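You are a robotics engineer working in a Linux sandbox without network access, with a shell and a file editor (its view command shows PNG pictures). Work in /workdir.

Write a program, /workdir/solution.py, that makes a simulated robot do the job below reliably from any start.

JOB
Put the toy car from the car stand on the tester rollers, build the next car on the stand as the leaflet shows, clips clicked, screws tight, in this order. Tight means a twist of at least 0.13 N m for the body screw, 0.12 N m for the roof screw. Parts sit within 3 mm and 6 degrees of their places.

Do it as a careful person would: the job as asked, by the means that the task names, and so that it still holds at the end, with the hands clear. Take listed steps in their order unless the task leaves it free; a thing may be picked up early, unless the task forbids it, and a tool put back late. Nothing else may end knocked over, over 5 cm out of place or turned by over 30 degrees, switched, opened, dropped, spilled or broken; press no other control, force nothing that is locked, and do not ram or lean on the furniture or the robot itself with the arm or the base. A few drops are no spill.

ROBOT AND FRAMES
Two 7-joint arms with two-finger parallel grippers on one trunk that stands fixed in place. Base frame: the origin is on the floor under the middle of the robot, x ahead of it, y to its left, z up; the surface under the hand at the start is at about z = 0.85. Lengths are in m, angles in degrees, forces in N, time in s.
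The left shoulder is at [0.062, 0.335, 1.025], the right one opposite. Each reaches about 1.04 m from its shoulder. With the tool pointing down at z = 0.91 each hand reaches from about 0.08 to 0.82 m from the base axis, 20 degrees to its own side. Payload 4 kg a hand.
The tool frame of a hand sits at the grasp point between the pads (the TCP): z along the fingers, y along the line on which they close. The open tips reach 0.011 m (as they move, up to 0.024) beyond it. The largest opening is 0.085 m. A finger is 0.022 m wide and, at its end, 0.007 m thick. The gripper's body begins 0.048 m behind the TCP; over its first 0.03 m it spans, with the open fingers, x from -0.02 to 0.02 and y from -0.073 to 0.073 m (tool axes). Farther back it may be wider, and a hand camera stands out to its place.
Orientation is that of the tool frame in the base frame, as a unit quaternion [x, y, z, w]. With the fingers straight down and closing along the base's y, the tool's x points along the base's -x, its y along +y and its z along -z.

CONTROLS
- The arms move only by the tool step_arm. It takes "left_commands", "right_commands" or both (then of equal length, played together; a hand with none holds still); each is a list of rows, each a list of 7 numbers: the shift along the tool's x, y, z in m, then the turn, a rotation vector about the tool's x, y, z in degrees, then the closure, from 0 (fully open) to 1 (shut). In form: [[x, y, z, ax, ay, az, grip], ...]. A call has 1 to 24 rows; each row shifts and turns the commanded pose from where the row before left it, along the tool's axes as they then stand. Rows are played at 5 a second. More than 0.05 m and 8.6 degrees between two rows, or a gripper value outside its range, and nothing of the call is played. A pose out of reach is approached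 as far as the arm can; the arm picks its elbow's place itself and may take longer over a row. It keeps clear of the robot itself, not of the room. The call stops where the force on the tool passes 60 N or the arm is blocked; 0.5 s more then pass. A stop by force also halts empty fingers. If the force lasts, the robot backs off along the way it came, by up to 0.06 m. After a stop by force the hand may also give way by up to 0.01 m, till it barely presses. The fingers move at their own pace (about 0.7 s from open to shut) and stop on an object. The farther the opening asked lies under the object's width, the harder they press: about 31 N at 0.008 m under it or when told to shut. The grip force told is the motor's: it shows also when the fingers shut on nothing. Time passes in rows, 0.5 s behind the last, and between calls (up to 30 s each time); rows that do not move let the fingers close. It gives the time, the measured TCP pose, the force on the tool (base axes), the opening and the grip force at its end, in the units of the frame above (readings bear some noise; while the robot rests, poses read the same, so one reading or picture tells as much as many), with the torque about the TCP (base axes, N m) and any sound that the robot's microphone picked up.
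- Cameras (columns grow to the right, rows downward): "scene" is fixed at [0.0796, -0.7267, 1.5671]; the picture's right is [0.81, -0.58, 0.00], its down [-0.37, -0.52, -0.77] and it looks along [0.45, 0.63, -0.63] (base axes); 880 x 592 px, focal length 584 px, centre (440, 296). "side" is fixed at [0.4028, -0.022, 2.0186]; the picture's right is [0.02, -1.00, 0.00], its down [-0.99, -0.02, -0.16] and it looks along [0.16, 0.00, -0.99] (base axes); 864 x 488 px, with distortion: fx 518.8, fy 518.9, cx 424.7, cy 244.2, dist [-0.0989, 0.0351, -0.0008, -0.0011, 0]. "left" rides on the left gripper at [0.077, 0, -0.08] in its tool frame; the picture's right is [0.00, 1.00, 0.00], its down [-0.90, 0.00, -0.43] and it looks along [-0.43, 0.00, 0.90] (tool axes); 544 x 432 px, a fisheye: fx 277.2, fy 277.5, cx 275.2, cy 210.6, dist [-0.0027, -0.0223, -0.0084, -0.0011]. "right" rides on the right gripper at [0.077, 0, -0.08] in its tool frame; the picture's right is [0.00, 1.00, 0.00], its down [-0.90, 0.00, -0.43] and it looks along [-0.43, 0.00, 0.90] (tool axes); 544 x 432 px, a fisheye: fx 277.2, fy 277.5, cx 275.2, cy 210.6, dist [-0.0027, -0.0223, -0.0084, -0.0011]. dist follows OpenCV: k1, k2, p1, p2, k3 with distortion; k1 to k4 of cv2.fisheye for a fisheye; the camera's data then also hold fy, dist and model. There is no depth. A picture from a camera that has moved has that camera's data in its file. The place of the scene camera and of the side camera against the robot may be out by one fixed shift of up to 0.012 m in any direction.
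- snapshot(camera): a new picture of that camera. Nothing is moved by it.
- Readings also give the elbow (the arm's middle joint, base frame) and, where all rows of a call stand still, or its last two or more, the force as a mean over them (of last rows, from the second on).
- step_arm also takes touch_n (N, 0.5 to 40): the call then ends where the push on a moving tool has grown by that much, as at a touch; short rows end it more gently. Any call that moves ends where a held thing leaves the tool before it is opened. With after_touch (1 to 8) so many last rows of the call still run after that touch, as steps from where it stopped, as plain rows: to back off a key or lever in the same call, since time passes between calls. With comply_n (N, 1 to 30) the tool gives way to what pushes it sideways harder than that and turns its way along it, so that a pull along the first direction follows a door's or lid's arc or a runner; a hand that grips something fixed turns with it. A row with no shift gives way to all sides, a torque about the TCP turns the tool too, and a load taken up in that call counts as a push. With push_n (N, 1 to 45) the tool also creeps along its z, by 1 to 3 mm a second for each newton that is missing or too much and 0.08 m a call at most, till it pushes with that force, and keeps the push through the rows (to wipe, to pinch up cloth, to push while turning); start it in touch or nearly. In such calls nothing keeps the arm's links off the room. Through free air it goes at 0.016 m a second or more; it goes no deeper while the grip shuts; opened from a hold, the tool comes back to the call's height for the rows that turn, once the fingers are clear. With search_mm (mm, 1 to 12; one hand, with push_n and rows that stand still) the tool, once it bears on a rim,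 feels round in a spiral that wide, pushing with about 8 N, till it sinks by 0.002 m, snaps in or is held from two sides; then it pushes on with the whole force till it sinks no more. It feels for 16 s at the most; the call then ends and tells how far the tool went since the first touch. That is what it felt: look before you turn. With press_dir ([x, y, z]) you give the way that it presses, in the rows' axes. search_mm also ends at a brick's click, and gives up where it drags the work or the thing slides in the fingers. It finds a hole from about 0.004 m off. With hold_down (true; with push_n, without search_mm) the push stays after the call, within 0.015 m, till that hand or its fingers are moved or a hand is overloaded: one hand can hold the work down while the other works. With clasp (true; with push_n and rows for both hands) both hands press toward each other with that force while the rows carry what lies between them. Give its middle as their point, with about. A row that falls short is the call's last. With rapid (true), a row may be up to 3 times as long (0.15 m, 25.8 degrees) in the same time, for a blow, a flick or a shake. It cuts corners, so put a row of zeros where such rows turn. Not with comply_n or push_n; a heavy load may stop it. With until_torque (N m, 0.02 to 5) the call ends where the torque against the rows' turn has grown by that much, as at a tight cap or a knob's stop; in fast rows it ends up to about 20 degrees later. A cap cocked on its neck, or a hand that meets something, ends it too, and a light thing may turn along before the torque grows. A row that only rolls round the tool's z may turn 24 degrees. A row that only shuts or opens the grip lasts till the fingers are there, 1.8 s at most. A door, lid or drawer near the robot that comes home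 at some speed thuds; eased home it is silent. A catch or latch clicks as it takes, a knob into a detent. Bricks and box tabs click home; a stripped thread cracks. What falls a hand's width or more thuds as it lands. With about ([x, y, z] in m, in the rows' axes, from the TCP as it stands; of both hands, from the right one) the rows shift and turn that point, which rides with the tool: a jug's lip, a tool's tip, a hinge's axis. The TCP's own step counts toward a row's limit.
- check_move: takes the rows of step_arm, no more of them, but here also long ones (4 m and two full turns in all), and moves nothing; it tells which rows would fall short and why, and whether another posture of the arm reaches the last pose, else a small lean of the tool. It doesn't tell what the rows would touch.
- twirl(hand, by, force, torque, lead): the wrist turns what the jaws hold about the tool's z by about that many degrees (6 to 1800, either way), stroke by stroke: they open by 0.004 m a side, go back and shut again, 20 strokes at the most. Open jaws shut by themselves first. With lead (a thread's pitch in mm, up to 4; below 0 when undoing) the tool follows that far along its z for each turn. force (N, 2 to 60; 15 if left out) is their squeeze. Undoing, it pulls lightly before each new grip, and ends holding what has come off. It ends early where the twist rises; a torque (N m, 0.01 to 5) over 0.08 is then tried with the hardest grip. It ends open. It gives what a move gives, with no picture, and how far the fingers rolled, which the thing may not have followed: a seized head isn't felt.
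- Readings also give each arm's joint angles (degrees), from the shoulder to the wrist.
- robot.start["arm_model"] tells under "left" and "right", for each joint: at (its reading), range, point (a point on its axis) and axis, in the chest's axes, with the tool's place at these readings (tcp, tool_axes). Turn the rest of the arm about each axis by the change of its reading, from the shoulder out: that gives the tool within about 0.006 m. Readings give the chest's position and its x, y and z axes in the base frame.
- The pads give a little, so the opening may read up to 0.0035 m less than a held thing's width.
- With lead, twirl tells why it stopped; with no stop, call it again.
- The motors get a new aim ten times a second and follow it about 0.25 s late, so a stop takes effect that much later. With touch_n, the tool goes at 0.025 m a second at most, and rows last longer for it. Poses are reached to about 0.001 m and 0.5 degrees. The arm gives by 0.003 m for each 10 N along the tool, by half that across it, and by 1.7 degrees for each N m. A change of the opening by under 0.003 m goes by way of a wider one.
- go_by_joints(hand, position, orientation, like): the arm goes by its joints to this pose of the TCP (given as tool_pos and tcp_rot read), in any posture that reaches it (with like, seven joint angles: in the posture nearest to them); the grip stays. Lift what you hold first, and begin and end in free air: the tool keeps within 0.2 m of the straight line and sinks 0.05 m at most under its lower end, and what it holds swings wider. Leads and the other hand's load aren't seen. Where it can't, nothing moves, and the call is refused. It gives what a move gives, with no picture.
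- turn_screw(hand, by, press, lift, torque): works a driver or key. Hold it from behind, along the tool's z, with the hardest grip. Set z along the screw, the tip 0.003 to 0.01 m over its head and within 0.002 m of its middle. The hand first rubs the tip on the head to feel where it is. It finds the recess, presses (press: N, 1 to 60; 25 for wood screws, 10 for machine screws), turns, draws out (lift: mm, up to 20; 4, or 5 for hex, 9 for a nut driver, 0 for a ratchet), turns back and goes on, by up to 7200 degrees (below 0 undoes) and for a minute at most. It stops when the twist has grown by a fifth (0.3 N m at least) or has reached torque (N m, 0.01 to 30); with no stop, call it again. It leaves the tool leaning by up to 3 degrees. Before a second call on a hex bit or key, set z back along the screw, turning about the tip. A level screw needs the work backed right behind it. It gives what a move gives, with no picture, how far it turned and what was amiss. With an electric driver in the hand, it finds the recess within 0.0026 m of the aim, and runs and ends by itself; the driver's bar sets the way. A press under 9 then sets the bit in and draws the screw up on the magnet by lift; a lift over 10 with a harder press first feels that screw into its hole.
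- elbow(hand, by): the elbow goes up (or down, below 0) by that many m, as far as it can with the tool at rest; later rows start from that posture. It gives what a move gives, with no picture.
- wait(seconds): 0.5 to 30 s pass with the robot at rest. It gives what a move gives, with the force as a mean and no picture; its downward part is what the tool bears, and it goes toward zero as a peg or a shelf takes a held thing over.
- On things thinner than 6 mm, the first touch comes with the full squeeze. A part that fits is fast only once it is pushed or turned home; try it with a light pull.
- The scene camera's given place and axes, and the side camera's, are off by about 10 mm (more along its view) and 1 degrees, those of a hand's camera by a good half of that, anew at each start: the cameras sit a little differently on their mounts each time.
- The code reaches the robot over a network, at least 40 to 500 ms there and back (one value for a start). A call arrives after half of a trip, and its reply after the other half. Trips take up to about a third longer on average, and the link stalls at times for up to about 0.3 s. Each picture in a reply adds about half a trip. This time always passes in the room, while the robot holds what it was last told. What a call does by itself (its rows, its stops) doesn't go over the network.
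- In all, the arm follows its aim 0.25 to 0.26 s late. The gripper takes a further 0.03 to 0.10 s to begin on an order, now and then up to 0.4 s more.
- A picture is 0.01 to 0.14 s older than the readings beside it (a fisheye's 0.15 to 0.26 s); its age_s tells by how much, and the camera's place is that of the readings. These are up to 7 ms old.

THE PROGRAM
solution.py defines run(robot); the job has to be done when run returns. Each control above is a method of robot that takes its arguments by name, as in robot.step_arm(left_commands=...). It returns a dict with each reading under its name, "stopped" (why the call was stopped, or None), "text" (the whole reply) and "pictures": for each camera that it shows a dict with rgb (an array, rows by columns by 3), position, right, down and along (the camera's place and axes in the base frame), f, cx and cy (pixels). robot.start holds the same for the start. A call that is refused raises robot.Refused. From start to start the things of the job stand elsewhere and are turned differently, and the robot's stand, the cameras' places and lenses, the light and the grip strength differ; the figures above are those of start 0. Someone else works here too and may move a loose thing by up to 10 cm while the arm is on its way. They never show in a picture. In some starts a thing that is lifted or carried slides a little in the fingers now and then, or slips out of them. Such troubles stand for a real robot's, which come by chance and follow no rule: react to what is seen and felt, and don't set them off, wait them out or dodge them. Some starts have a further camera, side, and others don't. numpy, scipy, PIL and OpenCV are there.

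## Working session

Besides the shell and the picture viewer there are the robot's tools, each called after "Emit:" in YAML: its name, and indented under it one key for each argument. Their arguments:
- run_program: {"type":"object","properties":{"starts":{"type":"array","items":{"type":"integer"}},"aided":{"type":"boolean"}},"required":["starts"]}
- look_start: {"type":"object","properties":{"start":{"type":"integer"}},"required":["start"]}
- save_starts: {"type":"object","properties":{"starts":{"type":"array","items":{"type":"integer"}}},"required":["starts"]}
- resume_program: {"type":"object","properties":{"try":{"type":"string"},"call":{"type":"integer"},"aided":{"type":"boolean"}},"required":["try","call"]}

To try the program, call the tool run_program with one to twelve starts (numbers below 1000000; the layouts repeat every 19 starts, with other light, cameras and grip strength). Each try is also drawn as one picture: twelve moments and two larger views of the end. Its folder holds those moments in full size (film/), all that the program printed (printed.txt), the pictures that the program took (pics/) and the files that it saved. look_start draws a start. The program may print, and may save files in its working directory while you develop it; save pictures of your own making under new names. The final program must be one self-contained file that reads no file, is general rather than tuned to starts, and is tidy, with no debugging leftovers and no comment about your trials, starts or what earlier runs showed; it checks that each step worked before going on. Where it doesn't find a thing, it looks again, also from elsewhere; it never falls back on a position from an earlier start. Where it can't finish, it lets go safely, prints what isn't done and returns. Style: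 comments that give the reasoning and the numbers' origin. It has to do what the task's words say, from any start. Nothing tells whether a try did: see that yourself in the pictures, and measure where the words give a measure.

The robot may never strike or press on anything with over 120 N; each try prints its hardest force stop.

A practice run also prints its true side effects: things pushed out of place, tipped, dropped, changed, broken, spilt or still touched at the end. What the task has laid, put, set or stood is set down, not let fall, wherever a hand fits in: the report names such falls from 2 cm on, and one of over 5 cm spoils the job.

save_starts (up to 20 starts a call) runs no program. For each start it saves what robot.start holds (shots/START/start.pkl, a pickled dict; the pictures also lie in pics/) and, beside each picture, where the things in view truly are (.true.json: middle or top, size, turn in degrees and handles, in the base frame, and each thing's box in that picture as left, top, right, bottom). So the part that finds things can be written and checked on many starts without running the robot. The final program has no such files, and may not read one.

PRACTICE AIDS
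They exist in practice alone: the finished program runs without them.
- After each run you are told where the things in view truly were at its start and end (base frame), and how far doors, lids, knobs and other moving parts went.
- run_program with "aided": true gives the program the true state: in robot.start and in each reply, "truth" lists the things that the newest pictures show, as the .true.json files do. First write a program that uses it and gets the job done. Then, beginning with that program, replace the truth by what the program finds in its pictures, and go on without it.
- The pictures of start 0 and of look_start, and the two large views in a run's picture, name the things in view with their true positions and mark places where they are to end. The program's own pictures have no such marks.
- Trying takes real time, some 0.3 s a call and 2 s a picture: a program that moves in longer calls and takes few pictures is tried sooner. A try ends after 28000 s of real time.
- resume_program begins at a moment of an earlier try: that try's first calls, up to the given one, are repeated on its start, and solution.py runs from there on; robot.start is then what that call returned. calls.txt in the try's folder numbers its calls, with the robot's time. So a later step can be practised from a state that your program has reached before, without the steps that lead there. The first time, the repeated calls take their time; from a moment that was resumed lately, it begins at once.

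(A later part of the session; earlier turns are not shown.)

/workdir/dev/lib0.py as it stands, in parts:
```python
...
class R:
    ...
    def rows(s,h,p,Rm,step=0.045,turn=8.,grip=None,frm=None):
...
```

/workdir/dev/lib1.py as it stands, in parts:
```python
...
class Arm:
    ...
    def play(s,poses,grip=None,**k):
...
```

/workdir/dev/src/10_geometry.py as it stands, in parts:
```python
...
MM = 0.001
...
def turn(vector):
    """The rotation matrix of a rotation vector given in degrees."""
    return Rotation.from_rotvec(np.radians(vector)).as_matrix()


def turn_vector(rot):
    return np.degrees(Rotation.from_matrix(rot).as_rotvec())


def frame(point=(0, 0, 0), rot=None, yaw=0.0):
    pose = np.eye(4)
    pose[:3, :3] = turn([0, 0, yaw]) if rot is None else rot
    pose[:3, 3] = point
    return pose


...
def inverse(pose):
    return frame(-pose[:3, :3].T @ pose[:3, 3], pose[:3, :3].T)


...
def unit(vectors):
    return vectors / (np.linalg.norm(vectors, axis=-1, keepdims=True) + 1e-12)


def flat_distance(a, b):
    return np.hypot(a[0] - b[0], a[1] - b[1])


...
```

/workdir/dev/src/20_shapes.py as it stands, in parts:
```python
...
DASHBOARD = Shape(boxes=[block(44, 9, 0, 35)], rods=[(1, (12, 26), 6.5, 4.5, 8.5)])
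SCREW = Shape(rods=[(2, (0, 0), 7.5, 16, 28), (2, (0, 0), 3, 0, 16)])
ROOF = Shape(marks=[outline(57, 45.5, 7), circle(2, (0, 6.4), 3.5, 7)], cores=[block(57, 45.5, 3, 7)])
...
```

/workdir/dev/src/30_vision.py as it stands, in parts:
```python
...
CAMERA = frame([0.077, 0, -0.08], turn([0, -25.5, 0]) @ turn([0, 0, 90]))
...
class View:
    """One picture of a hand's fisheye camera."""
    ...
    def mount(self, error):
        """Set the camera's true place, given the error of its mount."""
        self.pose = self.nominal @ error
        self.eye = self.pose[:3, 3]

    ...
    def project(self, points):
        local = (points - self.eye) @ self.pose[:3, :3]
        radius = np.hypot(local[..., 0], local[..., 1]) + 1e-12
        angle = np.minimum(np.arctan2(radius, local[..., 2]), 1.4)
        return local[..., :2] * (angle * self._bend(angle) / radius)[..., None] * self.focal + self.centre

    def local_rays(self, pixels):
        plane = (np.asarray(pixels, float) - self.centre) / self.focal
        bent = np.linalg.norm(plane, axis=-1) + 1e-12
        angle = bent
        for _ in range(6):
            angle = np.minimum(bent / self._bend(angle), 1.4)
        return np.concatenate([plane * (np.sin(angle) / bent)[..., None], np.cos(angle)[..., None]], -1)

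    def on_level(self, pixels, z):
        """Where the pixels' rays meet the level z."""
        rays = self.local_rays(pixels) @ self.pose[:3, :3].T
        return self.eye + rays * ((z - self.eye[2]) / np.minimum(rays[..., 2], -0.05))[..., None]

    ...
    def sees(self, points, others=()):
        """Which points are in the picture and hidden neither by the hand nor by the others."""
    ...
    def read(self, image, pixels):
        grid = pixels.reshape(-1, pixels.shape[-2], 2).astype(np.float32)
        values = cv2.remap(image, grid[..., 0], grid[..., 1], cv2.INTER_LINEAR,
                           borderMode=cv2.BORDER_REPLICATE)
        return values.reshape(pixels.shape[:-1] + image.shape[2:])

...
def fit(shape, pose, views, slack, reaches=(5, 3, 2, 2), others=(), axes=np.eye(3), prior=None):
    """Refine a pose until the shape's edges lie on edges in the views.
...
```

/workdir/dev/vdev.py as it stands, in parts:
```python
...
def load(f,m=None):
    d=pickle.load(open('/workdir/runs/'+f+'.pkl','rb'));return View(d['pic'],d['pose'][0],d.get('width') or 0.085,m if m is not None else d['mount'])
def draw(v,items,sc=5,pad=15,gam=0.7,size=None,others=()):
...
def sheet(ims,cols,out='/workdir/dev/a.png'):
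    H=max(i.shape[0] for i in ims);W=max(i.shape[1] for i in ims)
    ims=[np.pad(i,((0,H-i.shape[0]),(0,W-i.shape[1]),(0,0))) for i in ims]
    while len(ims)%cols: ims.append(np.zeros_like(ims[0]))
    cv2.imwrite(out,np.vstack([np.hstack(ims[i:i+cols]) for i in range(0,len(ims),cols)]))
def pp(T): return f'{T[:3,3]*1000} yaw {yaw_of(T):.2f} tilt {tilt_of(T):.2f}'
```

Emit:
run_program:
  starts: [19,20,21,22,23,24,25,26]
  aided: true

```text
start 19: the program ran to its end; ended at 89 s after 56 calls; force stops 0; side effects: none; picture: runs/013_start19/film.png
truly, at the start (base frame, m): toy car middle [0.637, 0.192, 0.915], turned -35.0 degrees; tester rollers top [0.835, -0.115, 0.899], turned -90.0 degrees; chassis middle [0.399, -0.015, 0.878], turned 0.0 degrees; ballast weight middle [0.45, -0.439, 0.858], turned -114.0 degrees; body shell middle [0.491, -0.315, 0.88], turned 0.0 degrees; front axle middle [0.489, -0.11, 0.878], turned 0.0 degrees; motor axle middle [0.489, -0.175, 0.879], turned 0.0 degrees; dashboard middle [0.399, -0.311, 0.871], turned 0.0 degrees; horn unit middle [0.384, -0.129, 0.862], turned 122.0 degrees; bucket seat middle [0.333, -0.438, 0.867], turned 118.0 degrees; bucket seat middle [0.33, -0.224, 0.867], turned -88.0 degrees; roof panel middle [0.399, -0.373, 0.869], turned 0.0 degrees; body screw middle [0.522, 0.258, 0.864], turned -124.0 degrees; body screw middle [0.311, -0.084, 0.864], turned 29.0 degrees; roof screw middle [0.532, -0.011, 0.868], turned 21.0 degrees; front right wheel middle [0.579, 0.173, 0.897], turned to -0.0 degrees (shut 0.0, open 360.0)
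truly, at the end (base frame, m): toy car middle [0.637, 0.192, 0.915], turned -35.0 degrees; tester rollers top [0.835, -0.115, 0.899], turned -90.0 degrees; chassis middle [0.399, -0.015, 0.878], turned 0.0 degrees; ballast weight middle [0.45, -0.439, 0.858], turned -114.0 degrees; body shell middle [0.491, -0.315, 0.88], turned 0.0 degrees; front axle middle [0.489, -0.11, 0.878], turned 0.0 degrees; motor axle middle [0.489, -0.175, 0.879], turned 0.0 degrees; dashboard middle [0.399, -0.311, 0.871], turned 0.0 degrees; horn unit middle [0.384, -0.129, 0.862], turned 122.0 degrees; bucket seat middle [0.333, -0.438, 0.867], turned 118.0 degrees; bucket seat middle [0.33, -0.224, 0.867], turned -88.0 degrees; roof panel middle [0.399, -0.373, 0.869], turned 0.0 degrees; body screw middle [0.522, 0.258, 0.864], turned -124.0 degrees; body screw middle [0.311, -0.084, 0.864], turned 29.0 degrees; roof screw middle [0.532, -0.011, 0.868], turned 21.0 degrees; front axle right wheel middle [0.452, -0.11, 0.873], turned to 0.0 degrees (shut 0.0, open 360.0)
truly, parts that move: front right wheel turns from 0 (shut) to 360 (open) degrees: -0 at the start, -0 to -0 on the way, -0 at the end; front axle right wheel turns from 0 (shut) to 360 (open) degrees: 0 at the start, 0 to 0 on the way, 0 at the end; front axle left wheel turns from 0 (shut) to 360 (open) degrees: 0 at the start, 0 to 0 on the way, 0 at the end; motor axle right wheel turns from 0 (shut) to 360 (open) degrees: 0 at the start, 0 to 0 on the way, 0 at the end
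7982 8185 88.4

start 20: the program ran to its end; ended at 74 s after 56 calls; force stops 0; side effects: none; picture: runs/013_start20/film.png
truly, at the start (base frame, m): toy car middle [0.637, 0.292, 0.915], turned -35.0 degrees; tester rollers top [0.835, -0.015, 0.899], turned -90.0 degrees; chassis middle [0.399, 0.085, 0.878], turned 0.0 degrees; ballast weight middle [0.319, 0.184, 0.858], turned -151.0 degrees; body shell middle [0.491, -0.215, 0.88], turned 0.0 degrees; front axle middle [0.489, -0.01, 0.878], turned 0.0 degrees; motor axle middle [0.489, -0.075, 0.879], turned 0.0 degrees; dashboard middle [0.38, -0.107, 0.871], turned -151.0 degrees; horn unit middle [0.463, 0.208, 0.858], turned 4.0 degrees; bucket seat middle [0.321, -0.124, 0.867], turned -172.0 degrees; bucket seat middle [0.322, -0.267, 0.867], turned -118.0 degrees; roof panel middle [0.399, -0.273, 0.869], turned 0.0 degrees; body screw middle [0.328, -0.019, 0.864], turned 15.0 degrees; body screw middle [0.466, 0.261, 0.864], turned -140.0 degrees; roof screw middle [0.527, 0.099, 0.868], turned -51.0 degrees; front right wheel middle [0.579, 0.273, 0.897], turned to -0.0 degrees (shut 0.0, open 360.0)
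truly, at the end (base frame, m): toy car middle [0.637, 0.292, 0.915], turned -35.0 degrees; tester rollers top [0.835, -0.015, 0.899], turned -90.0 degrees; chassis middle [0.399, 0.085, 0.878], turned 0.0 degrees; ballast weight middle [0.319, 0.184, 0.858], turned -151.0 degrees; body shell middle [0.491, -0.215, 0.88], turned 0.0 degrees; front axle middle [0.489, -0.01, 0.878], turned 0.0 degrees; motor axle middle [0.489, -0.075, 0.879], turned 0.0 degrees; dashboard middle [0.38, -0.107, 0.871], turned -151.0 degrees; horn unit middle [0.463, 0.208, 0.858], turned 4.0 degrees; bucket seat middle [0.321, -0.124, 0.867], turned -172.0 degrees; bucket seat middle [0.322, -0.267, 0.867], turned -118.0 degrees; roof panel middle [0.399, -0.273, 0.869], turned 0.0 degrees; body screw middle [0.328, -0.019, 0.864], turned 15.0 degrees; body screw middle [0.466, 0.261, 0.864], turned -140.0 degrees; roof screw middle [0.527, 0.099, 0.868], turned -51.0 degrees; motor axle right wheel middle [0.452, -0.071, 0.873], turned to 0.0 degrees (shut 0.0, open 360.0)
truly, parts that move: front right wheel turns from 0 (shut) to 360 (open) degrees: -0 at the start, -0 to -0 on the way, -0 at the end; front left wheel turns from 0 (shut) to 360 (open) degrees: -0 at the start, -0 to -0 on the way, -0 at the end; front axle right wheel turns from 0 (shut) to 360 (open) degrees: 0 at the start, 0 to 0 on the way, 0 at the end; motor axle left wheel turns from 0 (shut) to 360 (open) degrees: 0 at the start, 0 to 0 on the way, 0 at the end; motor axle right wheel turns from 0 (shut) to 360 (open) degrees: 0 at the start, 0 to 0 on the way, 0 at the end; front axle left wheel turns from 0 (shut) to 360 (open) degrees: 0 at the start, 0 to 0 on the way, 0 at the end
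7910 8098 74.2

start 21: the program ran to its end; ended at 71 s after 56 calls; force stops 0; side effects: none; picture: runs/013_start21/film.png
truly, at the start (base frame, m): toy car middle [0.587, 0.242, 0.915], turned -35.0 degrees; tester rollers top [0.785, -0.065, 0.899], turned -90.0 degrees; chassis middle [0.349, 0.035, 0.878], turned 0.0 degrees; ballast weight middle [0.455, 0.231, 0.858], turned 146.0 degrees; body shell middle [0.441, -0.265, 0.88], turned 0.0 degrees; front axle middle [0.439, -0.06, 0.878], turned 0.0 degrees; motor axle middle [0.439, -0.125, 0.879], turned 0.0 degrees; dashboard middle [0.275, -0.335, 0.867], turned 10.0 degrees; horn unit middle [0.272, 0.056, 0.858], turned -7.0 degrees; bucket seat middle [0.375, -0.091, 0.871], turned 19.0 degrees; bucket seat middle [0.268, -0.102, 0.867], turned 40.0 degrees; roof panel middle [0.349, -0.323, 0.869], turned 0.0 degrees; body screw middle [0.432, -0.023, 0.868], turned 146.0 degrees; body screw middle [0.326, 0.259, 0.864], turned -10.0 degrees; roof screw middle [0.267, -0.166, 0.864], turned -69.0 degrees; direction switch middle [0.615, -0.215, 1.039], slid to -0.005 (shut -0.005, open 0.005)
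truly, at the end (base frame, m): toy car middle [0.587, 0.242, 0.915], turned -35.0 degrees; tester rollers top [0.785, -0.065, 0.899], turned -90.0 degrees; chassis middle [0.349, 0.035, 0.878], turned 0.0 degrees; ballast weight middle [0.455, 0.231, 0.858], turned 146.0 degrees; body shell middle [0.441, -0.265, 0.88], turned 0.0 degrees; front axle middle [0.439, -0.06, 0.878], turned 0.0 degrees; motor axle middle [0.439, -0.125, 0.879], turned 0.0 degrees; dashboard middle [0.275, -0.335, 0.867], turned 10.0 degrees; horn unit middle [0.272, 0.056, 0.858], turned -7.0 degrees; bucket seat middle [0.375, -0.091, 0.871], turned 19.0 degrees; bucket seat middle [0.268, -0.102, 0.867], turned 40.0 degrees; roof panel middle [0.349, -0.323, 0.869], turned 0.0 degrees; body screw middle [0.432, -0.023, 0.868], turned 146.0 degrees; body screw middle [0.326, 0.259, 0.864], turned -10.0 degrees; roof screw middle [0.267, -0.166, 0.864], turned -69.0 degrees; front axle right wheel middle [0.402, -0.06, 0.873], turned to 0.0 degrees (shut 0.0, open 360.0)
truly, parts that move: direction switch slides from -5 (shut) to 5 (open) mm: -5 at the start, -5 to -5 on the way, -5 at the end; front right wheel turns from 0 (shut) to 360 (open) degrees: -0 at the start, -0 to -0 on the way, -0 at the end; front axle right wheel turns from 0 (shut) to 360 (open) degrees: 0 at the start, 0 to 0 on the way, 0 at the end; front axle left wheel turns from 0 (shut) to 360 (open) degrees: 0 at the start, 0 to 0 on the way, 0 at the end; motor axle right wheel turns from 0 (shut) to 360 (open) degrees: 0 at the start, 0 to 0 on the way, 0 at the end; motor axle left wheel turns from 0 (shut) to 360 (open) degrees: 0 at the start, 0 to 0 on the way, 0 at the end
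7979 8146 70.5

start 22: the program ran to its end; ended at 71 s after 56 calls; force stops 0; side effects: none; picture: runs/013_start22/film.png
truly, at the start (base frame, m): toy car middle [0.637, 0.292, 0.915], turned -35.0 degrees; tester rollers top [0.835, -0.015, 0.899], turned -90.0 degrees; chassis middle [0.42, 0.136, 0.878], turned -167.0 degrees; ballast weight middle [0.326, -0.255, 0.858], turned -83.0 degrees; body shell middle [0.491, -0.215, 0.88], turned 0.0 degrees; front axle middle [0.489, -0.01, 0.878], turned 0.0 degrees; motor axle middle [0.489, -0.075, 0.879], turned 0.0 degrees; dashboard middle [0.423, -0.085, 0.871], turned -47.0 degrees; horn unit middle [0.398, -0.133, 0.862], turned -157.0 degrees; bucket seat middle [0.332, 0.148, 0.867], turned 151.0 degrees; bucket seat middle [0.415, -0.001, 0.871], turned 134.0 degrees; roof panel middle [0.399, -0.273, 0.869], turned 0.0 degrees; body screw middle [0.355, -0.122, 0.868], turned -105.0 degrees; body screw middle [0.456, 0.257, 0.864], turned 3.0 degrees; roof screw middle [0.406, -0.04, 0.868], turned -87.0 degrees; motor axle right wheel middle [0.452, -0.071, 0.873], turned to 0.0 degrees (shut 0.0, open 360.0)
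truly, at the end (base frame, m): toy car middle [0.637, 0.292, 0.915], turned -35.0 degrees; tester rollers top [0.835, -0.015, 0.899], turned -90.0 degrees; chassis middle [0.42, 0.136, 0.878], turned -167.0 degrees; ballast weight middle [0.326, -0.255, 0.858], turned -83.0 degrees; body shell middle [0.491, -0.215, 0.88], turned 0.0 degrees; front axle middle [0.489, -0.01, 0.878], turned 0.0 degrees; motor axle middle [0.489, -0.075, 0.879], turned 0.0 degrees; dashboard middle [0.423, -0.085, 0.871], turned -47.0 degrees; horn unit middle [0.398, -0.133, 0.862], turned -157.0 degrees; bucket seat middle [0.332, 0.148, 0.867], turned 151.0 degrees; bucket seat middle [0.415, -0.001, 0.871], turned 134.0 degrees; roof panel middle [0.399, -0.273, 0.869], turned 0.0 degrees; body screw middle [0.355, -0.122, 0.868], turned -105.0 degrees; body screw middle [0.456, 0.257, 0.864], turned 3.0 degrees; roof screw middle [0.406, -0.04, 0.868], turned -87.0 degrees; motor axle right wheel middle [0.452, -0.071, 0.873], turned to 0.0 degrees (shut 0.0, open 360.0)
truly, parts that move: motor axle right wheel turns from 0 (shut) to 360 (open) degrees: 0 at the start, 0 to 0 on the way, 0 at the end; front right wheel turns from 0 (shut) to 360 (open) degrees: -0 at the start, -0 to -0 on the way, -0 at the end; front left wheel turns from 0 (shut) to 360 (open) degrees: -0 at the start, -0 to -0 on the way, -0 at the end; front axle right wheel turns from 0 (shut) to 360 (open) degrees: 0 at the start, 0 to 0 on the way, 0 at the end; motor axle left wheel turns from 0 (shut) to 360 (open) degrees: 0 at the start, 0 to 0 on the way, 0 at the end; front axle left wheel turns from 0 (shut) to 360 (open) degrees: 0 at the start, 0 to 0 on the way, 0 at the end
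7910 8089 70.7

start 23: the program ran to its end; ended at 86 s after 56 calls; force stops 0; side effects: none; picture: runs/013_start23/film.png
truly, at the start (base frame, m): toy car middle [0.587, 0.242, 0.915], turned -35.0 degrees; tester rollers top [0.785, -0.065, 0.899], turned -90.0 degrees; chassis middle [0.349, 0.035, 0.878], turned 0.0 degrees; ballast weight middle [0.333, -0.243, 0.862], turned -2.0 degrees; body shell middle [0.441, -0.265, 0.88], turned 0.0 degrees; front axle middle [0.439, -0.06, 0.878], turned 0.0 degrees; motor axle middle [0.439, -0.125, 0.879], turned 0.0 degrees; dashboard middle [0.268, -0.214, 0.867], turned 122.0 degrees; horn unit middle [0.473, -0.012, 0.862], turned 172.0 degrees; bucket seat middle [0.347, -0.39, 0.867], turned -67.0 degrees; bucket seat middle [0.266, -0.28, 0.867], turned -87.0 degrees; roof panel middle [0.349, -0.323, 0.869], turned 0.0 degrees; body screw middle [0.496, -0.058, 0.864], turned 170.0 degrees; body screw middle [0.45, 0.188, 0.864], turned -62.0 degrees; roof screw middle [0.435, -0.091, 0.868], turned 8.0 degrees; direction switch middle [0.615, -0.215, 1.039], slid to -0.005 (shut -0.005, open 0.005)
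truly, at the end (base frame, m): toy car middle [0.587, 0.242, 0.915], turned -35.0 degrees; tester rollers top [0.785, -0.065, 0.899], turned -90.0 degrees; chassis middle [0.349, 0.035, 0.878], turned 0.0 degrees; ballast weight middle [0.333, -0.243, 0.862], turned -2.0 degrees; body shell middle [0.441, -0.265, 0.88], turned 0.0 degrees; front axle middle [0.439, -0.06, 0.878], turned 0.0 degrees; motor axle middle [0.439, -0.125, 0.879], turned 0.0 degrees; dashboard middle [0.268, -0.214, 0.867], turned 122.0 degrees; horn unit middle [0.473, -0.012, 0.862], turned 172.0 degrees; bucket seat middle [0.347, -0.39, 0.867], turned -67.0 degrees; bucket seat middle [0.266, -0.28, 0.867], turned -87.0 degrees; roof panel middle [0.349, -0.323, 0.869], turned 0.0 degrees; body screw middle [0.496, -0.058, 0.864], turned 170.0 degrees; body screw middle [0.45, 0.188, 0.864], turned -62.0 degrees; roof screw middle [0.435, -0.091, 0.868], turned 8.0 degrees; front axle right wheel middle [0.402, -0.06, 0.873], turned to 0.0 degrees (shut 0.0, open 360.0)
truly, parts that move: direction switch slides from -5 (shut) to 5 (open) mm: -5 at the start, -5 to -5 on the way, -5 at the end; front right wheel turns from 0 (shut) to 360 (open) degrees: -0 at the start, -0 to -0 on the way, -0 at the end; front axle right wheel turns from 0 (shut) to 360 (open) degrees: 0 at the start, 0 to 0 on the way, 0 at the end; front axle left wheel turns from 0 (shut) to 360 (open) degrees: 0 at the start, 0 to 0 on the way, 0 at the end; motor axle right wheel turns from 0 (shut) to 360 (open) degrees: 0 at the start, 0 to 0 on the way, 0 at the end; motor axle left wheel turns from 0 (shut) to 360 (open) degrees: 0 at the start, 0 to 0 on the way, 0 at the end
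7910 8121 85.6

start 24: the program ran to its end; ended at 79 s after 56 calls; force stops 0; side effects: none; picture: runs/013_start24/film.png
truly, at the start (base frame, m): toy car middle [0.587, 0.242, 0.915], turned -35.0 degrees; tester rollers top [0.785, -0.065, 0.899], turned -90.0 degrees; chassis middle [0.349, 0.035, 0.878], turned 0.0 degrees; ballast weight middle [0.479, 0.002, 0.862], turned -174.0 degrees; body shell middle [0.441, -0.265, 0.88], turned 0.0 degrees; front axle middle [0.439, -0.06, 0.878], turned 0.0 degrees; motor axle middle [0.439, -0.125, 0.879], turned 0.0 degrees; dashboard middle [0.353, -0.241, 0.871], turned 109.0 degrees; horn unit middle [0.426, 0.276, 0.858], turned -125.0 degrees; bucket seat middle [0.328, -0.076, 0.871], turned 88.0 degrees; bucket seat middle [0.263, -0.285, 0.867], turned 154.0 degrees; roof panel middle [0.349, -0.323, 0.869], turned 0.0 degrees; body screw middle [0.447, 0.182, 0.864], turned 97.0 degrees; body screw middle [0.276, -0.024, 0.864], turned 113.0 degrees; roof screw middle [0.263, -0.097, 0.864], turned -106.0 degrees; direction switch middle [0.615, -0.215, 1.039], slid to -0.005 (shut -0.005, open 0.005)
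truly, at the end (base frame, m): toy car middle [0.587, 0.242, 0.915], turned -35.0 degrees; tester rollers top [0.785, -0.065, 0.899], turned -90.0 degrees; chassis middle [0.349, 0.035, 0.878], turned 0.0 degrees; ballast weight middle [0.479, 0.002, 0.862], turned -174.0 degrees; body shell middle [0.441, -0.265, 0.88], turned 0.0 degrees; front axle middle [0.439, -0.06, 0.878], turned 0.0 degrees; motor axle middle [0.439, -0.125, 0.879], turned 0.0 degrees; dashboard middle [0.353, -0.241, 0.871], turned 109.0 degrees; horn unit middle [0.426, 0.276, 0.858], turned -125.0 degrees; bucket seat middle [0.328, -0.076, 0.871], turned 88.0 degrees; bucket seat middle [0.263, -0.285, 0.867], turned 154.0 degrees; roof panel middle [0.349, -0.323, 0.869], turned 0.0 degrees; body screw middle [0.447, 0.182, 0.864], turned 97.0 degrees; body screw middle [0.276, -0.024, 0.864], turned 113.0 degrees; roof screw middle [0.263, -0.097, 0.864], turned -106.0 degrees; front axle right wheel middle [0.402, -0.06, 0.873], turned to 0.0 degrees (shut 0.0, open 360.0)
truly, parts that move: direction switch slides from -5 (shut) to 5 (open) mm: -5 at the start, -5 to -5 on the way, -5 at the end; front right wheel turns from 0 (shut) to 360 (open) degrees: -0 at the start, -0 to -0 on the way, -0 at the end; front axle right wheel turns from 0 (shut) to 360 (open) degrees: 0 at the start, 0 to 0 on the way, 0 at the end; front axle left wheel turns from 0 (shut) to 360 (open) degrees: 0 at the start, 0 to 0 on the way, 0 at the end; motor axle right wheel turns from 0 (shut) to 360 (open) degrees: 0 at the start, 0 to 0 on the way, 0 at the end; motor axle left wheel turns from 0 (shut) to 360 (open) degrees: 0 at the start, 0 to 0 on the way, 0 at the end
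7980 8170 78.6

start 25: the program ran to its end; ended at 79 s after 56 calls; force stops 0; side effects: none; picture: runs/013_start25/film.png
truly, at the start (base frame, m): toy car middle [0.687, 0.292, 0.915], turned -35.0 degrees; tester rollers top [0.885, -0.015, 0.899], turned -90.0 degrees; chassis middle [0.449, 0.085, 0.878], turned 0.0 degrees; ballast weight middle [0.378, 0.043, 0.858], turned 155.0 degrees; body shell middle [0.541, -0.215, 0.88], turned 0.0 degrees; front axle middle [0.539, -0.01, 0.878], turned 0.0 degrees; motor axle middle [0.539, -0.075, 0.879], turned 0.0 degrees; dashboard middle [0.435, -0.074, 0.871], turned -97.0 degrees; horn unit middle [0.367, 0.141, 0.858], turned -56.0 degrees; bucket seat middle [0.42, -0.168, 0.871], turned -66.0 degrees; bucket seat middle [0.382, -0.085, 0.867], turned -134.0 degrees; roof panel middle [0.449, -0.273, 0.869], turned 0.0 degrees; body screw middle [0.596, 0.103, 0.864], turned 112.0 degrees; body screw middle [0.561, 0.352, 0.864], turned 65.0 degrees; roof screw middle [0.37, 0.082, 0.864], turned 18.0 degrees; motor axle right wheel middle [0.502, -0.071, 0.873], turned to 0.0 degrees (shut 0.0, open 360.0)
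truly, at the end (base frame, m): toy car middle [0.687, 0.292, 0.915], turned -35.0 degrees; tester rollers top [0.885, -0.015, 0.899], turned -90.0 degrees; chassis middle [0.449, 0.085, 0.878], turned 0.0 degrees; ballast weight middle [0.378, 0.043, 0.858], turned 155.0 degrees; body shell middle [0.541, -0.215, 0.88], turned 0.0 degrees; front axle middle [0.539, -0.01, 0.878], turned 0.0 degrees; motor axle middle [0.539, -0.075, 0.879], turned 0.0 degrees; dashboard middle [0.435, -0.074, 0.871], turned -97.0 degrees; horn unit middle [0.367, 0.141, 0.858], turned -56.0 degrees; bucket seat middle [0.42, -0.168, 0.871], turned -66.0 degrees; bucket seat middle [0.382, -0.085, 0.867], turned -134.0 degrees; roof panel middle [0.449, -0.273, 0.869], turned 0.0 degrees; body screw middle [0.596, 0.103, 0.864], turned 112.0 degrees; body screw middle [0.561, 0.352, 0.864], turned 65.0 degrees; roof screw middle [0.37, 0.082, 0.864], turned 18.0 degrees; motor axle right wheel middle [0.502, -0.071, 0.873], turned to 0.0 degrees (shut 0.0, open 360.0)
truly, parts that move: motor axle right wheel turns from 0 (shut) to 360 (open) degrees: 0 at the start, 0 to 0 on the way, 0 at the end; front right wheel turns from 0 (shut) to 360 (open) degrees: -0 at the start, -0 to -0 on the way, -0 at the end; front axle right wheel turns from 0 (shut) to 360 (open) degrees: 0 at the start, 0 to 0 on the way, 0 at the end
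7910 8107 79.0

start 26: the program ran to its end; ended at 97 s after 56 calls; force stops 0; side effects: none; picture: runs/013_start26/film.png
truly, at the start (base frame, m): toy car middle [0.587, 0.142, 0.915], turned -35.0 degrees; tester rollers top [0.785, -0.165, 0.899], turned -90.0 degrees; chassis middle [0.319, 0.048, 0.875], turned 145.0 degrees; ballast weight middle [0.472, 0.181, 0.858], turned -53.0 degrees; body shell middle [0.441, -0.365, 0.88], turned 0.0 degrees; front axle middle [0.439, -0.16, 0.878], turned 0.0 degrees; motor axle middle [0.439, -0.225, 0.879], turned 0.0 degrees; dashboard middle [0.273, -0.311, 0.867], turned 129.0 degrees; horn unit middle [0.27, -0.25, 0.858], turned 178.0 degrees; bucket seat middle [0.402, -0.091, 0.871], turned 122.0 degrees; bucket seat middle [0.262, -0.133, 0.867], turned 1.0 degrees; roof panel middle [0.349, -0.423, 0.869], turned 0.0 degrees; body screw middle [0.27, -0.174, 0.864], turned -36.0 degrees; body screw middle [0.361, -0.084, 0.868], turned 57.0 degrees; roof screw middle [0.348, -0.147, 0.868], turned 12.0 degrees; front right wheel middle [0.529, 0.123, 0.897], turned to -0.0 degrees (shut 0.0, open 360.0)
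truly, at the end (base frame, m): toy car middle [0.587, 0.142, 0.915], turned -35.0 degrees; tester rollers top [0.785, -0.165, 0.899], turned -90.0 degrees; chassis middle [0.319, 0.048, 0.875], turned 145.0 degrees; ballast weight middle [0.472, 0.181, 0.858], turned -53.0 degrees; body shell middle [0.441, -0.365, 0.88], turned 0.0 degrees; front axle middle [0.439, -0.16, 0.878], turned 0.0 degrees; motor axle middle [0.439, -0.225, 0.879], turned 0.0 degrees; dashboard middle [0.273, -0.311, 0.867], turned 129.0 degrees; horn unit middle [0.27, -0.25, 0.858], turned 178.0 degrees; bucket seat middle [0.402, -0.091, 0.871], turned 122.0 degrees; bucket seat middle [0.262, -0.133, 0.867], turned 1.0 degrees; roof panel middle [0.349, -0.423, 0.869], turned 0.0 degrees; body screw middle [0.27, -0.174, 0.864], turned -36.0 degrees; body screw middle [0.361, -0.084, 0.868], turned 57.0 degrees; roof screw middle [0.348, -0.147, 0.868], turned 12.0 degrees; front axle right wheel middle [0.402, -0.16, 0.873], turned to 0.0 degrees (shut 0.0, open 360.0)
truly, parts that move: front right wheel turns from 0 (shut) to 360 (open) degrees: -0 at the start, -0 to -0 on the way, -0 at the end; rear right wheel turns from 0 (shut) to 360 (open) degrees: -0 at the start, -0 to -0 on the way, -0 at the end; front axle left wheel turns from 0 (shut) to 360 (open) degrees: 0 at the start, 0 to 0 on the way, 0 at the end; front axle right wheel turns from 0 (shut) to 360 (open) degrees: 0 at the start, 0 to 0 on the way, 0 at the end; direction switch slides from -5 (shut) to 5 (open) mm: -5 at the start, -5 to -5 on the way, -5 at the end; motor axle right wheel turns from 0 (shut) to 360 (open) degrees: 0 at the start, 0 to 0 on the way, 0 at the end
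7982 8201 96.1
```

```bash
cd /workdir
cat > dev/src/35_calibration.py <<'EOF'


# ----------------------------------------------------------------------------
# The hand cameras sit up to about 12 mm and 1 degree off their told places,
# far more than the parts' play. Spots seen from several poses give the error.
# ----------------------------------------------------------------------------

BENCH = 0.85


def level_grid(middle, half, cell):
    """The x and y of a square grid's cells; x runs along the rows."""
    steps = np.arange(-half, half, cell)
    return np.stack(np.meshgrid(middle[0] + steps, middle[1] + steps), -1)


def at_height(flat, z):
    return np.concatenate([flat, np.full(flat.shape[:-1] + (1,), z)], -1)


def landmarks(view):
    """SIFT spots of the view, redrawn as from straight above so that all views look alike."""
    cell, coarse, level = 0.8 * MM, 8, BENCH + 15 * MM
    middle = (view.on_level(view.centre, level) + view.eye) / 2
    grid = at_height(level_grid(middle, 0.32, cell), level)
    picture = view.read(cv2.cvtColor(view.rgb, cv2.COLOR_RGB2GRAY), view.project(grid))
    few = grid[::coarse, ::coarse]
    seen = view.sees(few.reshape(-1, 3)).reshape(few.shape[:2]).astype(np.uint8)
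    seen = cv2.resize(cv2.erode(seen, np.ones((3, 3))), picture.shape[::-1], interpolation=cv2.INTER_NEAREST)
    sift = cv2.SIFT_create(1500, contrastThreshold=0.02, enable_precise_upscale=True)
    # Large blobs have no sharp middle.
    spots, codes = sift.compute(picture, [spot for spot in sift.detect(picture, seen) if spot.size < 12])
    if len(spots) < 2:
        return None
    points = grid[0, 0] + at_height(np.array([spot.pt for spot in spots]) * cell, 0.0)
    return points, view.local_rays(view.project(points)), codes


def calibrate(views):
    """The mount's error that makes matched rays meet, and how many pairs then do."""
    marks = [landmarks(view) for view in views]
    pairs = []
    for i, j in itertools.combinations([k for k, mark in enumerate(marks) if mark], 2):
        for best, second in cv2.BFMatcher().knnMatch(marks[i][2], marks[j][2], k=2):
            a, b = best.queryIdx, best.trainIdx
            if best.distance < 0.7 * second.distance and flat_distance(marks[i][0][a], marks[j][0][b]) < 0.05:
                pairs.append((i, j, marks[i][1][a], marks[j][1][b]))
    if len(pairs) < 50:
        return np.eye(4), 0
    first, second, rays_a, rays_b = map(np.array, zip(*pairs))
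    nominal = np.array([view.nominal for view in views])

    def misses(x):
        """How far each pair of rays is from sharing a plane, in pixels."""
        poses = nominal @ frame(x[:3] * MM, turn(x[3:]))
        a = np.einsum("nij,nj->ni", poses[first, :3, :3], rays_a)
        b = np.einsum("nij,nj->ni", poses[second, :3, :3], rays_b)
        base = unit(poses[second, :3, 3] - poses[first, :3, 3])
        spread = np.sqrt((np.cross(base, a) ** 2 + np.cross(base, b) ** 2).sum(1))
        return (np.cross(a, b) * base).sum(1) / spread * views[0].focal[0]

    x = np.zeros(6)
    for scale in (4.0, 0.4):
        x = least_squares(misses, x, loss="cauchy", f_scale=scale, x_scale=[1, 1, 1, 0.2, 0.2, 0.2]).x
    return frame(x[:3] * MM, turn(x[3:])), int((np.abs(misses(x)) < 0.5).sum())
EOF
cat >> dev/vdev.py <<'EOF'
def loadrun(run,side=None):
    out=[]
    for f in sorted(glob.glob(f'/workdir/runs/{run}/v*.pkl')):
        d=pickle.load(open(f,'rb'))
        if side and d['side']!=side: continue
        v=View(d['pic'],d['pose'][0],d['width'],d['mount']);v.side=d['side'];v.truth=d['truth'];v.file=f;out.append(v)
    return out
def pm(M): return f'{CAMERA[:3,:3]@M[:3,3]*1000} {turn_vector(M[:3,:3])}'
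EOF
cat > dev/t1.py <<'EOF'
exec(open('/workdir/dev/vdev.py').read())
import time
out={}
for s in range(19,27):
    for side in ('left','right'):
        vs=loadrun(f'013_start{s}',side);t=time.time();M,n=calibrate(vs);t=time.time()-t
        Ma,na=calibrate(vs[:3]+vs[3::2]);Mb,nb=calibrate(vs[2:])
        print(s,side,len(vs),pm(M),n,round(t,1),'|',pm(inverse(M)@Ma),'|',pm(inverse(M)@Mb));out[s,side]=M
pickle.dump(out,open('/workdir/dev/mounts.pkl','wb'))
EOF
python3 dev/t1.py; grep -h -E "trouble|noreach" runs/013*/log.txt; cut -c1-150 runs/013_start19/log.txt | head -12
```

```text
19 left 9 [-8.48 -2.31  6.51] [-0.13 -0.26  0.69] 218 4.2 | [-0.22 -0.12  0.41] [0.   0.01 0.02] | [ 0.23  0.3  -0.03] [-0.05 -0.06 -0.02]
19 right 9 [3.72 1.97 2.36] [-0.6   0.11  0.08] 304 4.1 | [ 0.07 -0.05  0.07] [-0.02  0.01  0.01] | [ 0.07  0.05 -0.44] [ 0.02 -0.01 -0.02]
20 left 9 [-3.    0.93 -0.15] [ 0.26 -0.28 -0.07] 361 3.8 | [-0.19  0.04  0.24] [ 0.02 -0.01 -0.02] | [-0.32 -0.39 -0.18] [0.09 0.06 0.03]
20 right 9 [-1.54 -0.81 -2.6 ] [ 0.35 -0.51 -0.11] 463 3.9 | [-0.31 -0.03  0.41] [ 0.04 -0.01  0.05] | [-0.17 -0.04  0.03] [ 0.05  0.01 -0.04]
21 left 9 [ 1.27  2.63 -3.54] [-0.08 -0.29  0.16] 365 3.9 | [ 0.08 -0.01  0.17] [-0.03 -0.   -0.02] | [-0.33 -0.05  0.22] [0.09 0.01 0.05]
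21 right 9 [ 3.01  0.92 -3.08] [-0.35  0.27 -0.59] 605 3.9 | [-0.13  0.01  0.06] [ 0.02 -0.01  0.01] | [-0.54  0.01  0.36] [ 0.12  0.01 -0.07]
22 left 9 [2.94 6.02 1.54] [-0.19  0.76  0.38] 327 3.7 | [-0.07  0.03  0.29] [-0.   -0.   -0.01] | [ 0.21  0.06 -0.2 ] [-0.02 -0.02  0.03]
22 right 9 [-1.66  0.41  1.07] [-0.06 -0.12  0.76] 370 3.7 | [ 0.09  0.08 -0.17] [-0.   -0.02  0.02] | [ 0.21  0.11 -0.49] [-0.   -0.01 -0.06]
23 left 9 [-2.74  2.9   8.61] [-0.13 -0.02 -0.11] 313 4.0 | [-0.02 -0.02 -0.19] [-0.02 -0.01  0.02] | [ 0.17 -0.04  0.02] [-0.05  0.01  0.01]
23 right 9 [-9.9   4.37  3.94] [-0.7  -0.29  0.19] 527 3.0 | [-0.35  0.01  0.74] [ 0.03 -0.04  0.12] | [-0.07 -0.03 -0.07] [ 0.06 -0.   -0.03]
24 left 9 [ 5.57  2.8  -7.16] [ 0.03  0.58 -0.43] 387 3.5 | [ 0.26 -0.03 -0.61] [-0.01 -0.01  0.08] | [0.07 0.11 0.19] [-0.05 -0.03 -0.05]
24 right 9 [-0.56  1.19  6.92] [-0.22  0.01 -0.2 ] 467 4.0 | [-0.01 -0.04  0.11] [-0.    0.01  0.01] | [-0.47  0.33  0.22] [ 0.1  -0.06 -0.03]
25 left 9 [ 3.03  2.12 -0.83] [-0.09 -0.21  0.02] 264 4.4 | [-0.08 -0.04  0.21] [-0.01  0.    0.02] | [-0.24 -0.21  0.2 ] [0.05 0.03 0.01]
25 right 9 [-4.99  0.76  6.45] [-0.37 -0.04  0.07] 281 4.0 | [-0.01  0.05 -0.07] [ 0.01 -0.01  0.01] | [-0.04  0.01  0.05] [ 0.04  0.03 -0.09]
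26 left 9 [-0.63 -0.17  3.77] [-0.06 -0.19  0.14] 261 3.8 | [ 0.38  0.01 -0.51] [-0.05 -0.01  0.05] | [-0.07 -0.1  -0.05] [-0.   -0.   -0.06]
26 right 9 [-1.67  0.8   3.3 ] [ 0.03 -0.66  0.8 ] 436 3.6 | [-0.05  0.02  0.12] [-0.   -0.03  0.05] | [-0.03 -0.08  0.03] [ 0.01  0.02 -0.03]
#1 r   [ 299.8 -550.6 1150.3] y-120.0 [0.3 0. ] F [0.7, 0.8, 0.4] Tz 0.0 w 85.1 0.1 
#2 l   [ 428.7  278.7 1036.3] y32.6 [-13.6  21.3] F [-1.1, 1.7, 0.7] Tz 0.0 w 85.3 0.0 
#3 l   [ 429.   278.4 1036.1] y32.5 [-13.5  21.6] F [-0.3, -0.4, 0.9] Tz -0.01 w 85.3 0.0 
#4 snap
#5 l   [ 491.9  153.  1012.3] y77.8 [ 4.3 -0.9] F [0.3, 0.3, 0.4] Tz -0.03 w 85.3 0.0 
#6 l   [ 491.7  153.2 1012.3] y77.7 [ 4.2 -0.9] F [-0.1, -0.3, 0.2] Tz 0.02 w 85.3 0.1 
#7 snap
#8 l   [ 628.8  194.9 1024.3] y137.7 [-0.3 -0.4] F [0.0, 0.5, -0.3] Tz 0.0 w 85.3 0.1 
#9 l   [ 628.8  194.8 1024. ] y137.7 [-0.3 -0.4] F [0.0, 0.0, -0.4] Tz 0.01 w 85.3 0.0 
#10 snap
#11 l   [452.4 166.5 984.2] y175.4 [0.4 4.2] F [0.6, 0.2, -1.0] Tz -0.02 w 85.3 0.0 
#12 l   [452.5 166.4 984.1] y175.4 [0.3 4.3] F [-0.3, 0.4, -0.1] Tz 0.03 w 85.3 0.0 
```

```bash
cd /workdir; cat >> dev/vdev.py <<'EOF'
def survey(s,run='013'):
    MM_=pickle.load(open('/workdir/dev/mounts.pkl','rb'));vs=loadrun(f'{run}_start{s}')
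    for v in vs: v.mount(MM_[s,v.side])
    return vs
def truths(vs):
    out={}
    for v in vs:
        t=v.truth
        if not t: continue
        for x in (t['things'] if isinstance(t,dict) else t):
            c=x.get('centre',x.get('top'));out[x['name'],tuple(c)]=x
    res={}
    for (n,c),x in out.items():
        res.setdefault(n,[]).append(frame([c[0],c[1],x['foot_top_z'][0] if 'foot_top_z' in x else c[2]],yaw=x.get('yaw',0)))
    return res
def nearest(vs,T,n=6,shape=None):
    c=T[:3,3]+[0,0,0.01];ok=[v for v in vs if v.sees(c)[0]]
    return sorted(ok,key=lambda v:np.linalg.norm(v.eye-c))[:n]
EOF
cat > dev/t1.py <<'EOF'
exec(open('/workdir/dev/vdev.py').read())
vs=survey(22);tr=truths(vs);ims=[]
for name,sh in [('dashboard',DASHBOARD),('body screw',SCREW),('roof panel',ROOF)]:
    T=tr[name][0];nv=nearest(vs,T,6)
    T2,q=fit(sh,T,nv,(3,3,1,.1,.1,4));print(name,pp(T),pp(T2),q)
    ims+=[draw(v,[(sh,T2)],size=300,pad=8) for v in nv]
sheet(ims,6)
EOF
python3 dev/t1.py
```

```text
dashboard [423. -85. 854.] yaw -47.00 tilt 0.00 [422.06 -86.05 854.23] yaw -46.76 tilt 0.01 0.7045255564343984
body screw [ 355. -122.  854.] yaw -105.00 tilt 0.00 [ 354.51 -122.04  853.69] yaw -105.24 tilt 0.01 0.7310635792498879
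roof panel [ 399. -273.  866.] yaw 0.00 tilt 0.00 [ 398.73 -272.67  865.73] yaw 0.10 tilt 0.02 0.7339303898469426
```

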